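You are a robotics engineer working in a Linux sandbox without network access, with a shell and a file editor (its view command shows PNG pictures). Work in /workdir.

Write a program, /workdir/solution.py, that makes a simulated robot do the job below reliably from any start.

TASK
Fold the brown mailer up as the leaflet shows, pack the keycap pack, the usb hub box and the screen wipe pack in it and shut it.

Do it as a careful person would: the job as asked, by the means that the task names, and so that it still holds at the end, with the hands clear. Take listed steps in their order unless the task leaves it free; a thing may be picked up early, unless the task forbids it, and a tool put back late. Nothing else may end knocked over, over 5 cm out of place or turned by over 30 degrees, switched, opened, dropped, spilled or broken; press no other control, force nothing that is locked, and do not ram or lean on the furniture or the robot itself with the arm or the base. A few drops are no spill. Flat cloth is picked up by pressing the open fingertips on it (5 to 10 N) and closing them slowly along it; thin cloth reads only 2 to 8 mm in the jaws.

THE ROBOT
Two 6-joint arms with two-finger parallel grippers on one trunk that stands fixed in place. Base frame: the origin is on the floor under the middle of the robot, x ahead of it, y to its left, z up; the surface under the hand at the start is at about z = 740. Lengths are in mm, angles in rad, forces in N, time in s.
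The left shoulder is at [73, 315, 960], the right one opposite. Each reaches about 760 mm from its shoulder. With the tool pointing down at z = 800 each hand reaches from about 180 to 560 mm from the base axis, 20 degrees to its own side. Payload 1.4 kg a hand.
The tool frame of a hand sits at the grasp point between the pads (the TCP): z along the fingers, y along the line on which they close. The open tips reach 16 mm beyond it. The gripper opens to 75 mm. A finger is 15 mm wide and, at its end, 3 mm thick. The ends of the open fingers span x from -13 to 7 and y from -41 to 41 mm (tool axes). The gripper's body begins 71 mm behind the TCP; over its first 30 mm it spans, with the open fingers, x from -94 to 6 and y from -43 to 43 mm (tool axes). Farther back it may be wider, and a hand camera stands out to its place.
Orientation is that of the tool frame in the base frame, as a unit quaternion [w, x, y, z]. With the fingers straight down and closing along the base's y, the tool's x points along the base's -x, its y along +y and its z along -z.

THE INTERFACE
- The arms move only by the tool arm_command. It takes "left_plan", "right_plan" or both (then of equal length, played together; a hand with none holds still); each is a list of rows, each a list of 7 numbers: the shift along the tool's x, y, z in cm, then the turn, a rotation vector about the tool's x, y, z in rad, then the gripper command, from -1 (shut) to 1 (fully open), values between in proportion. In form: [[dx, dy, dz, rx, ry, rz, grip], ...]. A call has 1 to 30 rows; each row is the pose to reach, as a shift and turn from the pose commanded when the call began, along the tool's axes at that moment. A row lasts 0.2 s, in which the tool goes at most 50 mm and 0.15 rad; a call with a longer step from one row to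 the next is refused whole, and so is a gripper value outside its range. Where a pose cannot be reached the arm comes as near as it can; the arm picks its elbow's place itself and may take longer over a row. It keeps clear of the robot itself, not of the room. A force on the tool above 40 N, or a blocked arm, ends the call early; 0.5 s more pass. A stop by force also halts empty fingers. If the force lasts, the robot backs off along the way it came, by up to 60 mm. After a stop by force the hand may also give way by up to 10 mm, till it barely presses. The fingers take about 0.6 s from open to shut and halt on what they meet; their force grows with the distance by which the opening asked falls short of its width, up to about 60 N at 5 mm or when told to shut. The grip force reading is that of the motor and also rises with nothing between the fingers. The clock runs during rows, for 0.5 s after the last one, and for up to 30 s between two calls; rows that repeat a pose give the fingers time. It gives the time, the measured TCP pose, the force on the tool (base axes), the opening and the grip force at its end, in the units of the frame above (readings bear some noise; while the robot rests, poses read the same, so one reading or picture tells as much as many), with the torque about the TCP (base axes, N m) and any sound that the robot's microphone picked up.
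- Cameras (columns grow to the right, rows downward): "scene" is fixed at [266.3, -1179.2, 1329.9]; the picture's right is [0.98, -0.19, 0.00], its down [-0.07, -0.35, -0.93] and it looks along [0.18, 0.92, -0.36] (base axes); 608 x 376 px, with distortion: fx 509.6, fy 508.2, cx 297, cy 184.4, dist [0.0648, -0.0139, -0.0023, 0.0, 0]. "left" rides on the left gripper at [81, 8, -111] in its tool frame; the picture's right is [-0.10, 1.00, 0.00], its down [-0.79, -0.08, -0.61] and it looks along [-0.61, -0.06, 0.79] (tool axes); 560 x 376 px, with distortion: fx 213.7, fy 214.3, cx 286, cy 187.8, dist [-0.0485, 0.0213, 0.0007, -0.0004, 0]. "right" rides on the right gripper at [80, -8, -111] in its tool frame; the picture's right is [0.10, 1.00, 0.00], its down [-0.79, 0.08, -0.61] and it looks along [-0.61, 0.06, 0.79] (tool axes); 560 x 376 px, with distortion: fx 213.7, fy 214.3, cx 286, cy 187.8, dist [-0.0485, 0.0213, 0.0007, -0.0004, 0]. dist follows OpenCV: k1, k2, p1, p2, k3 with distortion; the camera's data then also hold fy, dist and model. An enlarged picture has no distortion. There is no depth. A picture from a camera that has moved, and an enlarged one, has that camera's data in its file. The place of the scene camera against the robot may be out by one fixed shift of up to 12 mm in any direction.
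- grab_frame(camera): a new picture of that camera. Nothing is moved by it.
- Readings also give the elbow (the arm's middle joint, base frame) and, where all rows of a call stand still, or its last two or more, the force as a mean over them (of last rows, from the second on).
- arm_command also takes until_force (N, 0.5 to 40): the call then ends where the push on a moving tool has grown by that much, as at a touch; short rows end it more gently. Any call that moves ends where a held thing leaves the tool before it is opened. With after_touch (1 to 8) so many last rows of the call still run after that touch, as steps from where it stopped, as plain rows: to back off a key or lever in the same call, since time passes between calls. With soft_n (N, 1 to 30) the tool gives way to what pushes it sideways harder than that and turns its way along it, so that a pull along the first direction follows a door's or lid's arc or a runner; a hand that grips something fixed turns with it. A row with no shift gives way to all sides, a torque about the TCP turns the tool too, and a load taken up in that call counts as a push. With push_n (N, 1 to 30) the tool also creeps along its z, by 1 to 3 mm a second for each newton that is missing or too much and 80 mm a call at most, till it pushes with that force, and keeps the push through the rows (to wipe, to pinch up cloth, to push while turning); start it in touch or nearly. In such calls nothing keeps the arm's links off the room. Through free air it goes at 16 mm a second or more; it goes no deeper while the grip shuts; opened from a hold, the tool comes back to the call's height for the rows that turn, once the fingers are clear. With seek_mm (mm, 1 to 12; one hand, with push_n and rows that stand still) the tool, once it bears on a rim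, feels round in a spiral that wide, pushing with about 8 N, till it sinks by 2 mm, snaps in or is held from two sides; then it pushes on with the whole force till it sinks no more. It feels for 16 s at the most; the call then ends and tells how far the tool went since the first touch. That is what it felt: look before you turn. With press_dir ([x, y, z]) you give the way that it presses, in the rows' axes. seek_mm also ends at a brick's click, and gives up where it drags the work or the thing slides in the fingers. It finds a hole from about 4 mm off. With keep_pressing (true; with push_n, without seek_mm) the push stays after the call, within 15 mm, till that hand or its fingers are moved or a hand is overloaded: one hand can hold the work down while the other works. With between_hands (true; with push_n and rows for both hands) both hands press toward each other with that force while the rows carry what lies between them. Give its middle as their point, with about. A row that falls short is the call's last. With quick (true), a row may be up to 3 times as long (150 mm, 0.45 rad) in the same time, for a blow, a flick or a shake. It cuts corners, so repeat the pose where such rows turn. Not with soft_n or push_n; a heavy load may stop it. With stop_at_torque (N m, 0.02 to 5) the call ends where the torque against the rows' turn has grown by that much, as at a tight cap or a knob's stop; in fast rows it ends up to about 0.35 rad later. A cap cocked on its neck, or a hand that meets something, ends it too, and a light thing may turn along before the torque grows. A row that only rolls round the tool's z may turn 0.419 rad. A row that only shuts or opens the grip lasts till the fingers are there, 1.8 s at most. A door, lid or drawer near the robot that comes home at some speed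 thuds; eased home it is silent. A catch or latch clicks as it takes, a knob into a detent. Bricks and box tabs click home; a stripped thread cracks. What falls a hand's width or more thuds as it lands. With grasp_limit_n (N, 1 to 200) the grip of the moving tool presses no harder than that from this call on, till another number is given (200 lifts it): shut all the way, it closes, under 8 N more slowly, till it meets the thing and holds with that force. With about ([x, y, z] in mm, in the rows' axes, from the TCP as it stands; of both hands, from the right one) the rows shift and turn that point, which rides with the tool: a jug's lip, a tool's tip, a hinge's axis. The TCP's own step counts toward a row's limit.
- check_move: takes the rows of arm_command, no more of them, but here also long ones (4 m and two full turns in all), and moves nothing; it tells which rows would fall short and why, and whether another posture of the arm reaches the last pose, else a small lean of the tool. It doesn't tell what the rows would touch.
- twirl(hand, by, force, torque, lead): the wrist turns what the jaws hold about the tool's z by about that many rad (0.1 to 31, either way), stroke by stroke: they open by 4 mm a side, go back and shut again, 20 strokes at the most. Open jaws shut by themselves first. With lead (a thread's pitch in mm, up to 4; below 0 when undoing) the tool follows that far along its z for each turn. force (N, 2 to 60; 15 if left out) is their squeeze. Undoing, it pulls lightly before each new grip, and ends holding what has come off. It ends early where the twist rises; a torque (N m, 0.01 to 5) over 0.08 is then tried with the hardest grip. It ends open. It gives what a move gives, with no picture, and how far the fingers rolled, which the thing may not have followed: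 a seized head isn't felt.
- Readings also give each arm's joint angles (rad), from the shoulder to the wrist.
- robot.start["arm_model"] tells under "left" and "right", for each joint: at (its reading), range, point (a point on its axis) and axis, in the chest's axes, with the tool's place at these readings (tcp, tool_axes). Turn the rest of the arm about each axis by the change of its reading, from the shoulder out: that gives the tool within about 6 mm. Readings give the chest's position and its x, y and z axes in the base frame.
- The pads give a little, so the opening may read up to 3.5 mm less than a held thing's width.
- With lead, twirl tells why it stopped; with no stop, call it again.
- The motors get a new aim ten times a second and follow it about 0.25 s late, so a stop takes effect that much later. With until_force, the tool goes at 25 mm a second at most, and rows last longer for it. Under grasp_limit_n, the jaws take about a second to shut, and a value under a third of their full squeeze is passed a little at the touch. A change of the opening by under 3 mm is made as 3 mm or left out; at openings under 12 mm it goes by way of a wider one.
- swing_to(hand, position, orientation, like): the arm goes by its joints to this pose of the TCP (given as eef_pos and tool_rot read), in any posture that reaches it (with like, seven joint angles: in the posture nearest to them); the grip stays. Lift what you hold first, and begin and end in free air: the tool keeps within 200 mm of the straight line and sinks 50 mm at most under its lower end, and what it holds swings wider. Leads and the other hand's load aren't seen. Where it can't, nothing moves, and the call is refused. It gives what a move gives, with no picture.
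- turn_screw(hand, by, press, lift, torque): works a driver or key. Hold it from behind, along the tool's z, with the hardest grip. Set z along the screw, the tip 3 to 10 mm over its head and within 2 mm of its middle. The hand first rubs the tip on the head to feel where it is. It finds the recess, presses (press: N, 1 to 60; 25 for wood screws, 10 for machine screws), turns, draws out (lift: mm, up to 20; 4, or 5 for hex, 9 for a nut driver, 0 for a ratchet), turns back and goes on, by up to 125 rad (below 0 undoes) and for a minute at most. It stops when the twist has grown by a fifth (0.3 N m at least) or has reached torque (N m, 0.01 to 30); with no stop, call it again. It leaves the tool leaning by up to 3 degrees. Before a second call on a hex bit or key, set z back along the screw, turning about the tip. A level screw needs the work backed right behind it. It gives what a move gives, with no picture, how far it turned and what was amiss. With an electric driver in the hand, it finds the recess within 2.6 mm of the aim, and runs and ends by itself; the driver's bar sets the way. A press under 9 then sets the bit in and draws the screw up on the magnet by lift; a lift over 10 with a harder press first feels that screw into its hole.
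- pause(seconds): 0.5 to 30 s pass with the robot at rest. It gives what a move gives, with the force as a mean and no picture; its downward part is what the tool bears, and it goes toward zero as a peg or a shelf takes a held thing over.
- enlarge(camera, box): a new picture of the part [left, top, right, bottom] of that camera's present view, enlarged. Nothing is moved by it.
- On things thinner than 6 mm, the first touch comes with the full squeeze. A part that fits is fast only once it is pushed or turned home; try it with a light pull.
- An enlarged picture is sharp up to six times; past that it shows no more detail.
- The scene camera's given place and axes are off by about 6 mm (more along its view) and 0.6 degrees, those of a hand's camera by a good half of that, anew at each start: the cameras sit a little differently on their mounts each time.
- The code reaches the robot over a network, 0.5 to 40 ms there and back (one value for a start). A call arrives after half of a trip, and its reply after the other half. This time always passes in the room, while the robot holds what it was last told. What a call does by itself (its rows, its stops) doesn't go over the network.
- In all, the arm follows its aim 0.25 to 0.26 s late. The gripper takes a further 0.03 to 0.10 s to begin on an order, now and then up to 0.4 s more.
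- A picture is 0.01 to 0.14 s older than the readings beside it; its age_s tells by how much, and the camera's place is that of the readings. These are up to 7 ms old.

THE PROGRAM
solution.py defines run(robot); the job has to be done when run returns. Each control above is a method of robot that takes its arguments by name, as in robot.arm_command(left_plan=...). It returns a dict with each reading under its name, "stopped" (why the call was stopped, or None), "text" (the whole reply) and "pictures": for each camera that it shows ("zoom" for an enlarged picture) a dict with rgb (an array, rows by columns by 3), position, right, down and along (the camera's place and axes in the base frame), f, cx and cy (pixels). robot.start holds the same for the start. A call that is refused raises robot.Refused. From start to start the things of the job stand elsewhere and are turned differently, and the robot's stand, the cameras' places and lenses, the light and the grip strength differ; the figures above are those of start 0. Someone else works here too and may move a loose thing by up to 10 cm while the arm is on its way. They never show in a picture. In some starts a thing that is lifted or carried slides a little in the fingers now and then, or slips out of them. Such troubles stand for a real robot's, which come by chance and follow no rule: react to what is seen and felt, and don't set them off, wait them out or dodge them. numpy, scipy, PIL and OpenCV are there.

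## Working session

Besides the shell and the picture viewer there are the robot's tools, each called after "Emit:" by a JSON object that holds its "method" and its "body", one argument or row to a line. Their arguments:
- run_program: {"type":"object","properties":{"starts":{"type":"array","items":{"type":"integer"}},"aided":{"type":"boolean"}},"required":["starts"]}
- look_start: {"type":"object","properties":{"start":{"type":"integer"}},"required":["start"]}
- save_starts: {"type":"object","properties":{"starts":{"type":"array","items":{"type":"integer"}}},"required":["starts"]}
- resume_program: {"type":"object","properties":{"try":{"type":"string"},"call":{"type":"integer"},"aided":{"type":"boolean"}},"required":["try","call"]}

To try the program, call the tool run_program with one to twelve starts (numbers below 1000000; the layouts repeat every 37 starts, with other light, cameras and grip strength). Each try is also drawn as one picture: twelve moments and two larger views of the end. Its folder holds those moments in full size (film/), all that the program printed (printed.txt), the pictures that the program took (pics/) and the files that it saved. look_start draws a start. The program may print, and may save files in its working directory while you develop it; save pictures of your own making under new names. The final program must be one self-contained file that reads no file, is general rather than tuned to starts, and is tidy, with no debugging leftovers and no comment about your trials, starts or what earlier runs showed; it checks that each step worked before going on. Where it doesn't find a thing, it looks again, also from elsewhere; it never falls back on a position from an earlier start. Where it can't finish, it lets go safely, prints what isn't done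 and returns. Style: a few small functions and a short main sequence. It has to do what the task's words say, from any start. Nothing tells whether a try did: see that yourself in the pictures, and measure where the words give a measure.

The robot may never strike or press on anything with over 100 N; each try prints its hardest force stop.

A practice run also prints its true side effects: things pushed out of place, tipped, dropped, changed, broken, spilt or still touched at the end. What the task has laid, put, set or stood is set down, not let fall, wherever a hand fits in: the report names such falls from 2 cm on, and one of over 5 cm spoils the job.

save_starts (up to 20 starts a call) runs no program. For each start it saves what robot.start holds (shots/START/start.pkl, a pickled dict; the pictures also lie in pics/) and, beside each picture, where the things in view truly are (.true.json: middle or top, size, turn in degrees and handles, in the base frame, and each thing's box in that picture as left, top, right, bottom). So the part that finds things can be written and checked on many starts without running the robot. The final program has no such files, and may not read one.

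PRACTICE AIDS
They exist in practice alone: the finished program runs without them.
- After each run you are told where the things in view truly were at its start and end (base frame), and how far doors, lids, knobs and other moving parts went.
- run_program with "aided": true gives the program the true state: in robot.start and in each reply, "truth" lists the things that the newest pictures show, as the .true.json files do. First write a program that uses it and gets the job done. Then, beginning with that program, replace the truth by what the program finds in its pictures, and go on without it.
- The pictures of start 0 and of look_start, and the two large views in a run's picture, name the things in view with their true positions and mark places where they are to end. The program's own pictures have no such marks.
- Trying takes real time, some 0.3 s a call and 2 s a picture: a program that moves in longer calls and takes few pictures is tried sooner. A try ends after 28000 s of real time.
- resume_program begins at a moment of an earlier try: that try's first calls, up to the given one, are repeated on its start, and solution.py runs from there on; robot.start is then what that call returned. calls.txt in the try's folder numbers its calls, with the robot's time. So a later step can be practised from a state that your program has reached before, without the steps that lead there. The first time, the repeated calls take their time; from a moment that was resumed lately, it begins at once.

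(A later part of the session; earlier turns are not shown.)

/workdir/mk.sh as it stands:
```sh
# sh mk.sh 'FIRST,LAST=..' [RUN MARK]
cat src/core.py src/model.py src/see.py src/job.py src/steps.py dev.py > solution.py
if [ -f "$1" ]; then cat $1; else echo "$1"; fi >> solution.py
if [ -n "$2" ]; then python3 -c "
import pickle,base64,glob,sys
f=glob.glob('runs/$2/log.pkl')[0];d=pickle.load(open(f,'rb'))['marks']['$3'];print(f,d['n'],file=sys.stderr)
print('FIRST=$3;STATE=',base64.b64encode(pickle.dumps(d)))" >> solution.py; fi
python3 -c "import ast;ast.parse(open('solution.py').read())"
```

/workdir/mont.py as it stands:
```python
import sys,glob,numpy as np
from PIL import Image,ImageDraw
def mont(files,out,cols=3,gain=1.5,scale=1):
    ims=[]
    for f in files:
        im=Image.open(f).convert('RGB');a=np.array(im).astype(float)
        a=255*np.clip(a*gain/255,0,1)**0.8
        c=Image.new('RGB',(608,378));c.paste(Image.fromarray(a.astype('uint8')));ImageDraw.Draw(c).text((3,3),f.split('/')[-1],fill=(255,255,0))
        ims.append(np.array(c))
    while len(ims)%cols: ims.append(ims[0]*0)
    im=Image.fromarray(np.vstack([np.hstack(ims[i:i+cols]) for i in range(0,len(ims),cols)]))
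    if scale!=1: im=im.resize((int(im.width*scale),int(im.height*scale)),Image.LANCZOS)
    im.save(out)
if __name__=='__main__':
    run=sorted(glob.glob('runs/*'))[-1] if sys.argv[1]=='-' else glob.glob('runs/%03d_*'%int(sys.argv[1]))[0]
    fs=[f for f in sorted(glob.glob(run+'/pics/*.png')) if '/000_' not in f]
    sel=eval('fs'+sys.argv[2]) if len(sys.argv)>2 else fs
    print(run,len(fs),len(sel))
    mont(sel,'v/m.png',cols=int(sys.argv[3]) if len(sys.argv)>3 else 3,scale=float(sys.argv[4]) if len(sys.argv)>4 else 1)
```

View /workdir/v/m.png

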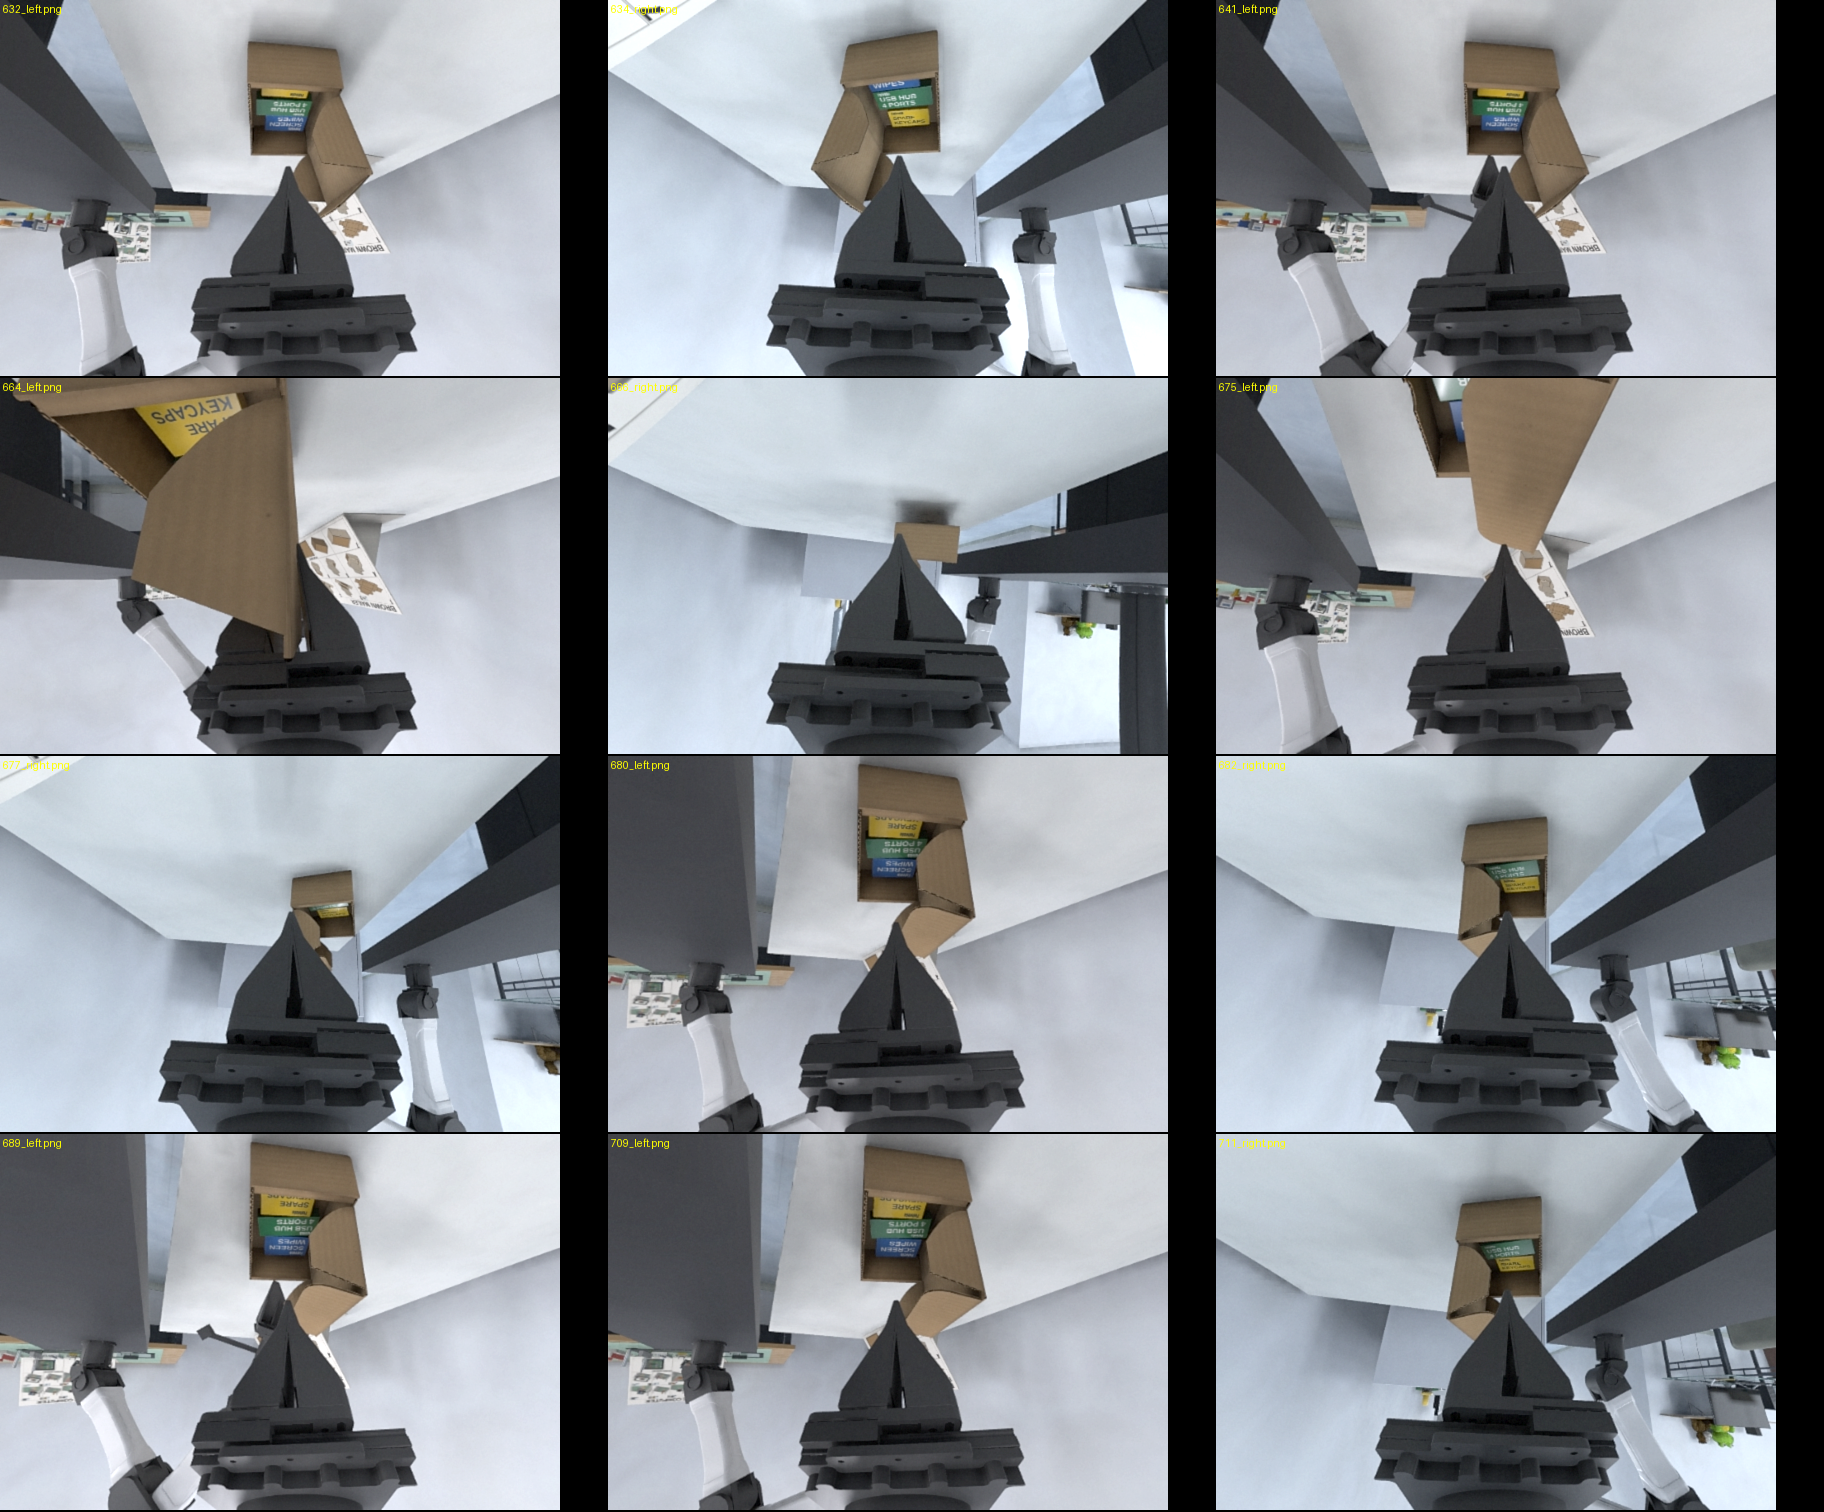

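```bash
cd /workdir; sh mk.sh 'LAST=16'; cat l.sh s.sh lt.sh; cat runs/107_start1118/calls.txt | sed -n 584,612p
```

```text
# sh l.sh RUN [FROMSTEP] [TOSTEP]: compact log
if [ -d runs/$1 ]; then F=runs/$1/out.txt; else F=$(ls runs/$1*/out.txt); fi
for f in $F; do awk -v a=${2:-0} -v b=${3:-99} '/^== [0-9]/{s=$2} s>=a&&s<=b' $f | grep -v "^   holding" | sed 's/^ *//; s/ #[0-9]*//' | cut -c1-150; done
# sh s.sh RUN : step summary
for d in runs/$1_*; do echo "# $d: $(grep -E '^== [0-9]' $d/out.txt | tail -1 | cut -c4-)"; awk '/^== [0-9]/{s=$2} /^(== [A-Z]|!)/&&!/^!.*held thing left|heard: click/{print "  " s, $0}' $d/out.txt | sed "s/Trouble//; s/'run:[0-9]*', 'attempt:[0-9]*', //; s/approached as far as the arm can//; s/== //; s/'//g" | cut -c1-170 | uniq -c | cut -c6-; done
# sh lt.sh RUN: latch summary
for d in runs/$1_*; do echo "$(basename $d): $(grep -E '^(== (9|10) |   (press|latch_side)|! [0-9]+ heard: click|! STOP.*force)' $d/out.txt | awk '/^== /{printf "| "; s=($2==9)?"r":"l"; next} /click/{printf "CLICK "; next} /STOP/{printf "STOP "; next} {for(k=1;k<=NF;k++){if($k~"^"s"i=")i=substr($k,4); if($k~"^"s"t=")t=substr($k,4)}; printf "%.0f/%.1f ", t, t+i}')"; done
584 1053.4 s arm_command
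585 1054.9 s pause
586 1054.9 s grab_frame
587 1057.6 s arm_command
588 1059.0 s arm_command
589 1059.7 s arm_command
590 1061.3 s arm_command
591 1062.8 s arm_command
592 1064.1 s arm_command
593 1065.5 s arm_command
594 1066.8 s arm_command
595 1068.2 s arm_command
596 1069.3 s arm_command
597 1070.2 s arm_command
598 1071.2 s arm_command
599 1073.7 s arm_command
600 1075.3 s arm_command
601 1077.0 s arm_command
602 1078.5 s arm_command
603 1091.1 s pause
604 1093.8 s arm_command
605 1096.4 s arm_command
606 1098.9 s arm_command
607 1100.5 s pause
608 1100.5 s grab_frame
609 1102.0 s pause
610 1102.1 s grab_frame
611 1106.9 s arm_command
612 1107.6 s arm_command
```

Emit:
{"method": "run_program", "body": {
  "starts": [1118],
  "aided": true
}}

```text
start 1118: the program ran to its end; ended at 225 s after 188 calls; force stops 0; side effects: none; picture: runs/108_start1118/film.png
truly, at the start (base frame, mm): brown mailer middle [329.0, 48.0, 741.0], turned -79.0 degrees; keycap pack middle [270.0, 400.0, 749.0], turned -84.0 degrees; brown mailer inside top [333.0, 49.0, 743.0], turned -79.0 degrees; usb hub box middle [512.0, 308.0, 749.0], turned 122.0 degrees; screen wipe pack middle [261.0, -370.0, 748.0], turned -110.0 degrees; brown mailer right front ear middle [265.0, -81.0, 741.0], turned to -0.0 degrees (shut 90.0, open 0.0); brown mailer left inner wall middle [293.0, 239.0, 741.0], turned to 0.0 degrees (shut 90.0, open 0.0); brown mailer right outer wall middle [352.0, -75.0, 741.0], turned to -0.0 degrees (shut 90.0, open 0.0); brown mailer left wall top middle [300.0, 205.0, 741.0], turned to 0.0 degrees (shut 90.0, open 0.0); brown mailer front wall middle [243.0, 32.0, 741.0], turned to 0.0 degrees (shut 90.0, open 0.0); brown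 mailer right wall top middle [358.0, -109.0, 741.0], turned to 0.0 degrees (shut 90.0, open 0.0); brown mailer left outer wall middle [306.0, 171.0, 741.0], turned to -0.0 degrees (shut 90.0, open 0.0); brown mailer right inner wall middle [365.0, -143.0, 741.0], turned to 0.0 degrees (shut 90.0, open 0.0); brown mailer left back ear middle [393.0, 177.0, 741.0], turned to 0.0 degrees (shut 90.0, open 0.0); brown mailer right back ear middle [435.0, -49.0, 741.0], turned to 0.0 degrees (shut 90.0, open 0.0); brown mailer left front ear middle [223.0, 145.0, 741.0], turned to -0.0 degrees (shut 90.0, open 0.0)
truly, at the end (base frame, mm): brown mailer middle [326.0, 49.0, 742.0], turned -80.0 degrees; keycap pack middle [270.0, 400.0, 749.0], turned -84.0 degrees; brown mailer inside top [330.0, 50.0, 743.0], turned -80.0 degrees; usb hub box middle [514.0, 323.0, 749.0], turned 178.0 degrees; screen wipe pack middle [261.0, -370.0, 748.0], turned -110.0 degrees; brown mailer right wall top middle [355.0, -108.0, 742.0], turned to -0.0 degrees (shut 90.0, open 0.0); brown mailer left wall top middle [297.0, 206.0, 742.0], turned to -0.0 degrees (shut 90.0, open 0.0); brown mailer right outer wall middle [349.0, -74.0, 742.0], turned to 0.0 degrees (shut 90.0, open 0.0); brown mailer right inner wall middle [361.0, -142.0, 742.0], turned to -0.0 degrees (shut 90.0, open 0.0); brown mailer left inner wall middle [291.0, 240.0, 742.0], turned to -0.0 degrees (shut 90.0, open 0.0); brown mailer left outer wall middle [304.0, 172.0, 742.0], turned to 0.0 degrees (shut 90.0, open 0.0); brown mailer right front ear middle [262.0, -80.0, 742.0], turned to 0.0 degrees (shut 90.0, open 0.0); brown mailer left front ear middle [220.0, 146.0, 742.0], turned to 0.0 degrees (shut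 90.0, open 0.0); brown mailer right back ear middle [432.0, -49.0, 744.0], turned to -0.0 degrees (shut 90.0, open 0.0); brown mailer left back ear middle [391.0, 178.0, 744.0], turned to -0.0 degrees (shut 90.0, open 0.0); brown mailer front wall middle [240.0, 33.0, 742.0], turned to 0.1 degrees (shut 90.0, open 0.0)
truly, parts that move: brown mailer right front ear turns from 90 (shut) to 0 (open) degrees: -0 at the start, -0 to -0 on the way, 0 at the end; brown mailer left inner wall turns from 90 (shut) to 0 (open) degrees: 0 at the start, 0 to 0 on the way, -0 at the end; brown mailer right outer wall turns from 90 (shut) to 0 (open) degrees: -0 at the start, -0 to -0 on the way, 0 at the end; brown mailer left wall top turns from 90 (shut) to 0 (open) degrees: 0 at the start, 0 to 0 on the way, -0 at the end; brown mailer front wall turns from 90 (shut) to 0 (open) degrees: 0 at the start, 0 to 0.1 on the way, 0.1 at the end; brown mailer right wall top turns from 90 (shut) to 0 (open) degrees: 0 at the start, 0 to 0 on the way, -0 at the end; brown mailer left outer wall turns from 90 (shut) to 0 (open) degrees: -0 at the start, -0 to -0 on the way, 0 at the end; brown mailer right inner wall turns from 90 (shut) to 0 (open) degrees: 0 at the start, 0 to 0 on the way, -0 at the end
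```

```bash
cd /workdir; sh s.sh 108; sh l.sh 108 4 4 | tail -40
```

```text
# runs/108_start1118: 4 raise the lid call 62 t=74
 1   4 RETRY (the lid did not come off the table) [raise_back:1070]
 5   4 RETRY (the mailer does not look as expected) [look_again:1459, look:778, fit_mailer:582]
 1   4 FAIL (the mailer does not look as expected) [look_again:1459, look:778, fit_mailer:582]
pry L[184 93 4]e[-2 6 -1]w68
pry L[100 95 79]e[-36 9 -30]w67 B=4
wait L[98 96 78]e[-38 10 -31]w67
pry L[187 94 74]e[1 0 0]w67
look l [299 36 1] a=0.98 err[ 6.8 -2.6 2.7] B=3(4)
== RETRY Trouble('the lid did not come off the table') ['raise_back:1070']
let_go L[-30 150 200]e[-2 -2 0]w0 R[-4 -37 0]e[-6 -3 -6]w0 M[-7 3 -3]
let_go L[-29 150 199]e[0 0 0]w0 R[-2 -38 170]e[2 -1 0]w20 M[-10 4 -3]
let_go R[-4 -39 170]e[0 -2 0]w20
look 0 [299 36 1] a=0.67 err[ 9.5 -4.2 3.3]
locate mailer True [286 32 0] 
look 0 [286 32 0] a=0.64 err[-3.6 -8.3 2. ]
== RETRY Trouble('the mailer does not look as expected') ['look_again:1459', 'look:778', 'fit_mailer:582']
let_go L[-26 148 200]e[1 1 0]w0 R[-24 -151 200]e[2 -1 0]w0 M[4 8 -2]
let_go L[-26 149 200]e[0 0 0]w0 R[-24 -153 198]e[0 -1 -2]w0
look 0 [286 32 0] a=0.67 err[-3.6 -8.3 2. ]
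locate mailer True [286 32 0] 
look 0 [286 32 0] a=0.67 err[-3.2 -7.5 2.1]
== RETRY Trouble('the mailer does not look as expected') ['look_again:1459', 'look:778', 'fit_mailer:582']
let_go L[-26 149 199]e[1 -1 0]w0 R[-25 -152 199]e[2 -2 -1]w0 M[3 7 -2]
let_go L[-25 150 199]e[0 0 0]w0 R[-24 -154 198]e[1 -2 -1]w0
look 0 [286 32 0] a=0.72 err[-3.2 -7.5 2.1]
locate mailer True [287 31 0] 
look 0 [287 31 0] a=0.62 err[-2.9 -8.6 2.2]
== RETRY Trouble('the mailer does not look as expected') ['look_again:1459', 'look:778', 'fit_mailer:582']
let_go L[-25 149 199]e[1 0 1]w0 R[-23 -151 201]e[3 -1 1]w0 M[3 9 -2]
let_go L[-25 150 199]e[0 0 0]w0 R[-23 -151 198]e[0 -1 -3]w0
look 0 [287 31 0] a=0.66 err[-2.9 -8.6 2.2]
locate mailer True [287 32 0] 
look 0 [287 32 0] a=0.66 err[-2.5 -7.8 2.3]
== RETRY Trouble('the mailer does not look as expected') ['look_again:1459', 'look:778', 'fit_mailer:582']
let_go L[-26 150 199]e[1 0 0]w0 R[-27 -150 197]e[0 0 -3]w0 M[3 8 -2]
let_go L[-25 151 199]e[0 0 0]w0 R[-27 -151 194]e[0 -1 -2]w0
look 0 [287 32 0] a=0.71 err[-2.5 -7.8 2.3]
locate mailer True [286 33 0] 
look 0 [286 33 0] a=0.66 err[-3.6 -7.3 2.1]
== RETRY Trouble('the mailer does not look as expected') ['look_again:1459', 'look:778', 'fit_mailer:582']
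let_go L[-25 148 199]e[1 -2 1]w0 R[-23 -151 197]e[3 -1 -3]w0 M[4 7 -2]
let_go L[-24 149 199]e[0 0 0]w0 R[-24 -152 195]e[-1 -1 -2]w0
== FAIL Trouble('the mailer does not look as expected') ['run:1624', 'attempt:1467', 'look_again:1459', 'look:778', 'fit_mailer:582']
```

```bash
cd /workdir; sh l.sh 108 0 4 | head -70 | tail -52; python3 -c "
import mont,glob
f=sorted(glob.glob('runs/108_start1118/pics/*.png'))
print([x.split('/')[-1] for x in f])"
```

```text
== 1 set the packs aside call 41 t=46
== 2 set the packs aside call 41 t=46
locate usb hu True [522 267 -68] err[-3.8 13.   1.8]
locate usb hu True [519 267 -68] err[-7.2 13.1  1.8]
locate usb hu True [521 268 -69] err[-4.7 14.2  1.6]
take L[224 236 12]e[2 0 2]w73 R[-15 -320 218]e[-1 -1 -2]w74 M[0 0 0] scr[-143 -399 8]59/0 usb[227 222 9]-69/0 key[6 357 9]85/0
take L[222 236 8]e[-1 -1 -2]w46
wait L[222 236 8]e[-1 0 -2]w39 usb[227 222 9]-70/0
make_room L[218 247 38]e[-3 -1 -3]w39 usb[226 237 38]-14/1
make_room L[224 248 14]e[3 0 3]w39 usb[232 238 14]-13/1
release L[222 248 12]e[1 0 1]w60 usb[232 237 9]-13/0
make_room L[220 247 129]e[-1 -1 -2]w60
== 3 set the packs aside call 62 t=74
== 4 raise the lid call 62 t=74
look 0 [292 37 -2] a=0.76 err[-0.4 -1.3 0.1]
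look l [298 35 1] a=0.98 err[ 5.4 -3.7 2.4]
pry L[195 89 31]e[-1 -1 0]w67 R[-2 -36 0]e[-6 -3 -6]w0 M[-5 4 -2]
pry L[193 90 5]e[-1 0 0]w67f8
pry L[185 93 5]e[-1 6 -1]w68
pry L[184 93 4]e[-2 6 -1]w68
pry L[100 95 79]e[-36 9 -30]w67 B=4
wait L[98 96 78]e[-38 10 -31]w67
pry L[187 94 74]e[1 0 0]w67
look l [299 36 1] a=0.98 err[ 6.8 -2.6 2.7] B=3(4)
== RETRY Trouble('the lid did not come off the table') ['raise_back:1070']
let_go L[-30 150 200]e[-2 -2 0]w0 R[-4 -37 0]e[-6 -3 -6]w0 M[-7 3 -3]
let_go L[-29 150 199]e[0 0 0]w0 R[-2 -38 170]e[2 -1 0]w20 M[-10 4 -3]
let_go R[-4 -39 170]e[0 -2 0]w20
look 0 [299 36 1] a=0.67 err[ 9.5 -4.2 3.3]
locate mailer True [286 32 0] 
look 0 [286 32 0] a=0.64 err[-3.6 -8.3 2. ]
== RETRY Trouble('the mailer does not look as expected') ['look_again:1459', 'look:778', 'fit_mailer:582']
let_go L[-26 148 200]e[1 1 0]w0 R[-24 -151 200]e[2 -1 0]w0 M[4 8 -2]
let_go L[-26 149 200]e[0 0 0]w0 R[-24 -153 198]e[0 -1 -2]w0
look 0 [286 32 0] a=0.67 err[-3.6 -8.3 2. ]
locate mailer True [286 32 0] 
look 0 [286 32 0] a=0.67 err[-3.2 -7.5 2.1]
== RETRY Trouble('the mailer does not look as expected') ['look_again:1459', 'look:778', 'fit_mailer:582']
let_go L[-26 149 199]e[1 -1 0]w0 R[-25 -152 199]e[2 -2 -1]w0 M[3 7 -2]
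let_go L[-25 150 199]e[0 0 0]w0 R[-24 -154 198]e[1 -2 -1]w0
look 0 [286 32 0] a=0.72 err[-3.2 -7.5 2.1]
locate mailer True [287 31 0] 
look 0 [287 31 0] a=0.62 err[-2.9 -8.6 2.2]
== RETRY Trouble('the mailer does not look as expected') ['look_again:1459', 'look:778', 'fit_mailer:582']
let_go L[-25 149 199]e[1 0 1]w0 R[-23 -151 201]e[3 -1 1]w0 M[3 9 -2]
let_go L[-25 150 199]e[0 0 0]w0 R[-23 -151 198]e[0 -1 -3]w0
look 0 [287 31 0] a=0.66 err[-2.9 -8.6 2.2]
locate mailer True [287 32 0] 
look 0 [287 32 0] a=0.66 err[-2.5 -7.8 2.3]
== RETRY Trouble('the mailer does not look as expected') ['look_again:1459', 'look:778', 'fit_mailer:582']
let_go L[-26 150 199]e[1 0 0]w0 R[-27 -150 197]e[0 0 -3]w0 M[3 8 -2]
let_go L[-25 151 199]e[0 0 0]w0 R[-27 -151 194]e[0 -1 -2]w0
['000_left.png', '000_right.png', '000_scene.png', '003_left.png', '006_right.png', '009_left.png', '012_right.png', '015_left.png', '018_right.png', '021_left.png', '024_right.png', '027_left.png', '030_right.png', '033_left.png', '036_right.png', '039_left.png', '042_right.png', '045_left.png', '048_right.png', '049_scene.png', '055_left.png', '058_left.png', '062_left.png', '078_left.png', '081_right.png', '089_left.png', '105_left.png', '106_zoom.png', '115_left.png', '117_right.png', '121_left.png', '123_right.png', '127_left.png', '129_right.png', '130_zoom.png', '136_left.png', '139_right.png', '142_left.png', '144_right.png', '148_left.png', '150_right.png', '151_zoom.png', '157_left.png', '160_right.png', '163_left.png', '165_right.png', '169_left.png', '171_right.png', '172_zoom.png', '178_left.png', '180_right.png', '184_left.png', '186_right.png', '189_left.png', '191_right.png', '192_zoom.png', '199_left.png', '201_right.png', '204_left.png', '206_right.png', '210_left.png', '212_right.png', '213_zoom.png',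 '218_zoom.png']
```

View /workdir/runs/108_start1118/film.png

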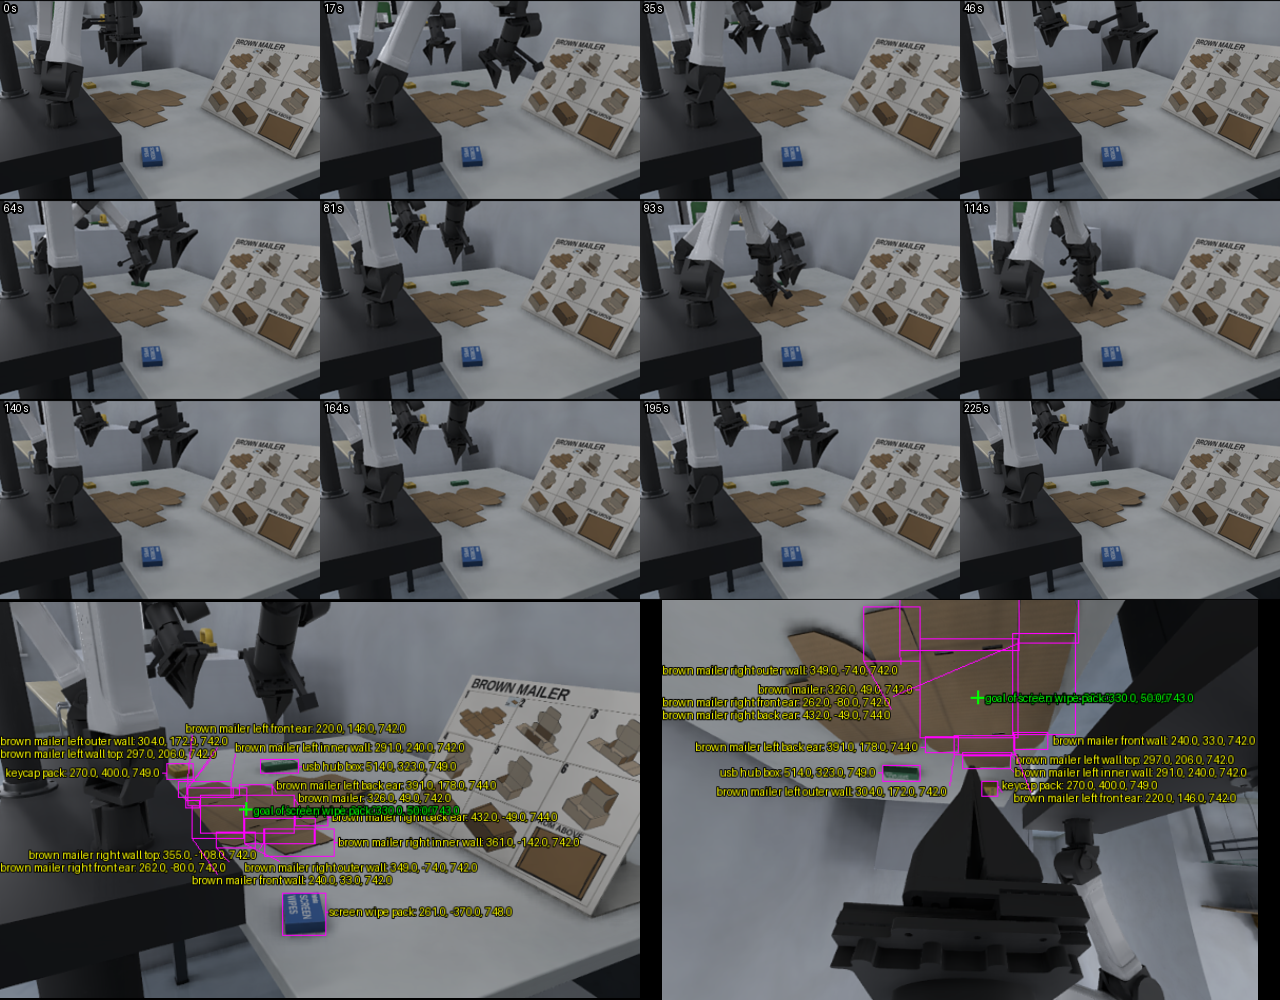

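```bash
cd /workdir; sh l.sh 108 0 0; for r in 106_start1 106_start15; do sh l.sh $r 0 0; done; python3 -c "
import mont,glob
f=sorted(glob.glob('runs/108_start1118/pics/*.png'))
mont.mont(f[3:17],'v/m.png',4)"
```

```text
== 0 find the things call 0 t=0
locate mailer True [294 35 0] 
learn left [-24.8 -15.6  -6.1  13.9  21.4 -84.5] [0.2 0.4 0.4 3.  3.2 1.8] 0.98
learn right [ -51.6  -29.4  -12.4  -24.3   33.7 -129.9] [0.3 0.5 0.5 3.1 3.1 2.3] 0.98
learn left [-10.6  -1.7   3.2  -3.9  31.8 -86.7] [0.3 0.3 0.3 2.3 2.  1.8] 0.98
learn right [ 10.7   1.4  12.   39.2 -62.2 -23.9] [0.4 0.6 0.4 2.8 2.8 2.9] 0.97
learn left [-13.9  -4.6   7.9 -48.2  -0.4 -70.8] [0.2 0.2 0.2 2.1 2.  1.4] 0.98
learn right [ 11.8   1.5  -4.5 -29.8 -16.4 -14.6] [0.5 0.2 0.5 3.4 3.4 3.2] 0.97
learn left [ -2.9   0.9   1.    0.4 -14.9 -28.4] [0.2 0.1 0.3 1.7 2.  1. ] 0.99
learn right [ 0.4  0.8  2.6 15.7 14.3 -7.9] [0.3 0.2 0.3 2.3 2.2 1.6] 0.98
learn left [-16.8  -2.3   0.8 -15.8  33.2 -25.6] [0.3 0.4 0.3 3.1 2.4 2.4] 0.98
learn right [ 14.2   1.3   0.1   1.2 -36.2 -16.9] [0.2 0.3 0.3 2.5 2.3 2.1] 0.98
look 0 [292 38 -2] a=0.79 err[-36.9 -9.7 -12.1]
locate screen False [0 0 0] 
locate usb hu True [509 256 -67] err[ -2.8 -52.3  -9.1]
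locate keycap True [291 387 -94] err[ 21.5 -13.   -9.9]
locate screen True [260 -371 70] err[-1.4 -1.5 -0.3]
sites [292 38 0] [390 0 0] edge 200.0
== 0 find the things call 0 t=0
locate mailer True [373 77 -23] 
learn left [ -6.4   6.2 -14.8  15.9  90.5 -83.1] [0.2 0.2 0.4 2.9 3.1 1.9] 0.98
learn right [  4.9  -4.5 -11.4 -10.1  73.7   7.4] [0.3 0.5 0.5 3.7 3.6 2.5] 0.98
learn left [ 2.1 -1.7 -1.  -3.1  2.6  4.2] [0.2 0.3 0.4 2.  2.3 1.8] 0.98
learn right [ 1.5 -0.3  1.3  8.2  0.7  2.8] [0.5 0.6 0.4 2.6 2.9 3.7] 0.97
learn left [ 0.7  0.6 -4.5  9.2  5.2  0.8] [0.2 0.3 0.3 2.  2.3 1.7] 0.98
learn right [  1.1   0.8  -5.7 -12.4   7.4  -1.9] [0.2 0.4 0.3 2.  2.3 1.5] 0.98
learn left [-0.6 -0.9  0.2 -4.1  1.9  1.3] [0.2 0.1 0.3 1.9 2.1 1.2] 0.98
learn right [-1.4  1.3 -0.4  5.1  1.4  2.5] [0.3 0.3 0.3 2.5 2.4 1.7] 0.98
learn left [-0.9  0.3 -1.1 -1.8  1.9 -1.2] [0.3 0.4 0.4 2.9 3.3 2.8] 0.97
learn right [-2.6 -0.  -1.  -2.5  7.9  0.7] [0.3 0.4 0.4 2.6 2.4 2.1] 0.98
look 0 [373 75 -23] a=0.99 err[20.6 -0.2 0.3]
locate screen True [331 -204 -60] err[20.3  2.5 -1.6]
locate usb hu True [588 233 -49] err[24.4  0.8  2. ]
locate keycap True [352 351 -69] err[22.1  1.   0.5]
sites [360 75 0] [390 0 0] edge 260.0
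== 0 find the things call 0 t=0
locate mailer False [0 0 0] 
locate mailer False [0 0 0] 
locate mailer True [350 174 -12] 
learn left [  0.1 -31.6   7.9 -33.4 -72.2 -18. ] [0.3 0.4 0.5 4.4 3.8 2.3] 0.98
learn right [  1.8  -9.1  12.   23.4 -48.4 -23.5] [0.5 0.8 0.7 3.5 3.7 3.6] 0.97
learn left [-3.3  1.4 -0.   0.7  0.2  0.8] [0.2 0.3 0.2 2.  1.9 1.9] 0.98
learn right [  2.5 -27.6   9.7 -20.7  10.6 -24.8] [0.8 1.4 0.9 4.  6.  6.1] 0.86
learn left [-1.2 -0.2  0.5  1.4  0.3  1.6] [0.2 0.2 0.2 2.  2.  1.5] 0.98
learn right [ -2.8   8.7  -4.8 -12.1  -8.    5.3] [0.3 0.5 0.3 1.8 2.6 1.8] 0.98
learn left [-1.1  0.   0.6 -3.4  3.1 -1.4] [0.5 0.4 0.3 3.8 2.6 2.9] 0.98
learn right [ -2.9   4.2   0.5   7.1 -10.2   9.6] [0.4 0.7 0.5 3.4 2.7 3.1] 0.96
learn left [ 0.3  0.1  0.1 -5.5  1.3  0.6] [0.6 0.7 0.8 5.6 4.2 4.7] 0.98
learn right [-0.2  6.2 -0.8  5.  -7.9  3.4] [0.4 0.6 0.5 3.1 3.1 3.2] 0.96
look 0 [348 172 -12] a=0.99 err[-18.8 -16.7 -0.6]
locate screen True [336 -345 70] err[-21.1 -17.1  -1.2]
locate usb hu True [253 364 -6] err[-13.7 -14.1  -0.2]
locate keycap True [310 525 -21] err[-16.6 -19.3   2.1]
sites [349 130 0] [390 0 0] edge 200.0
```

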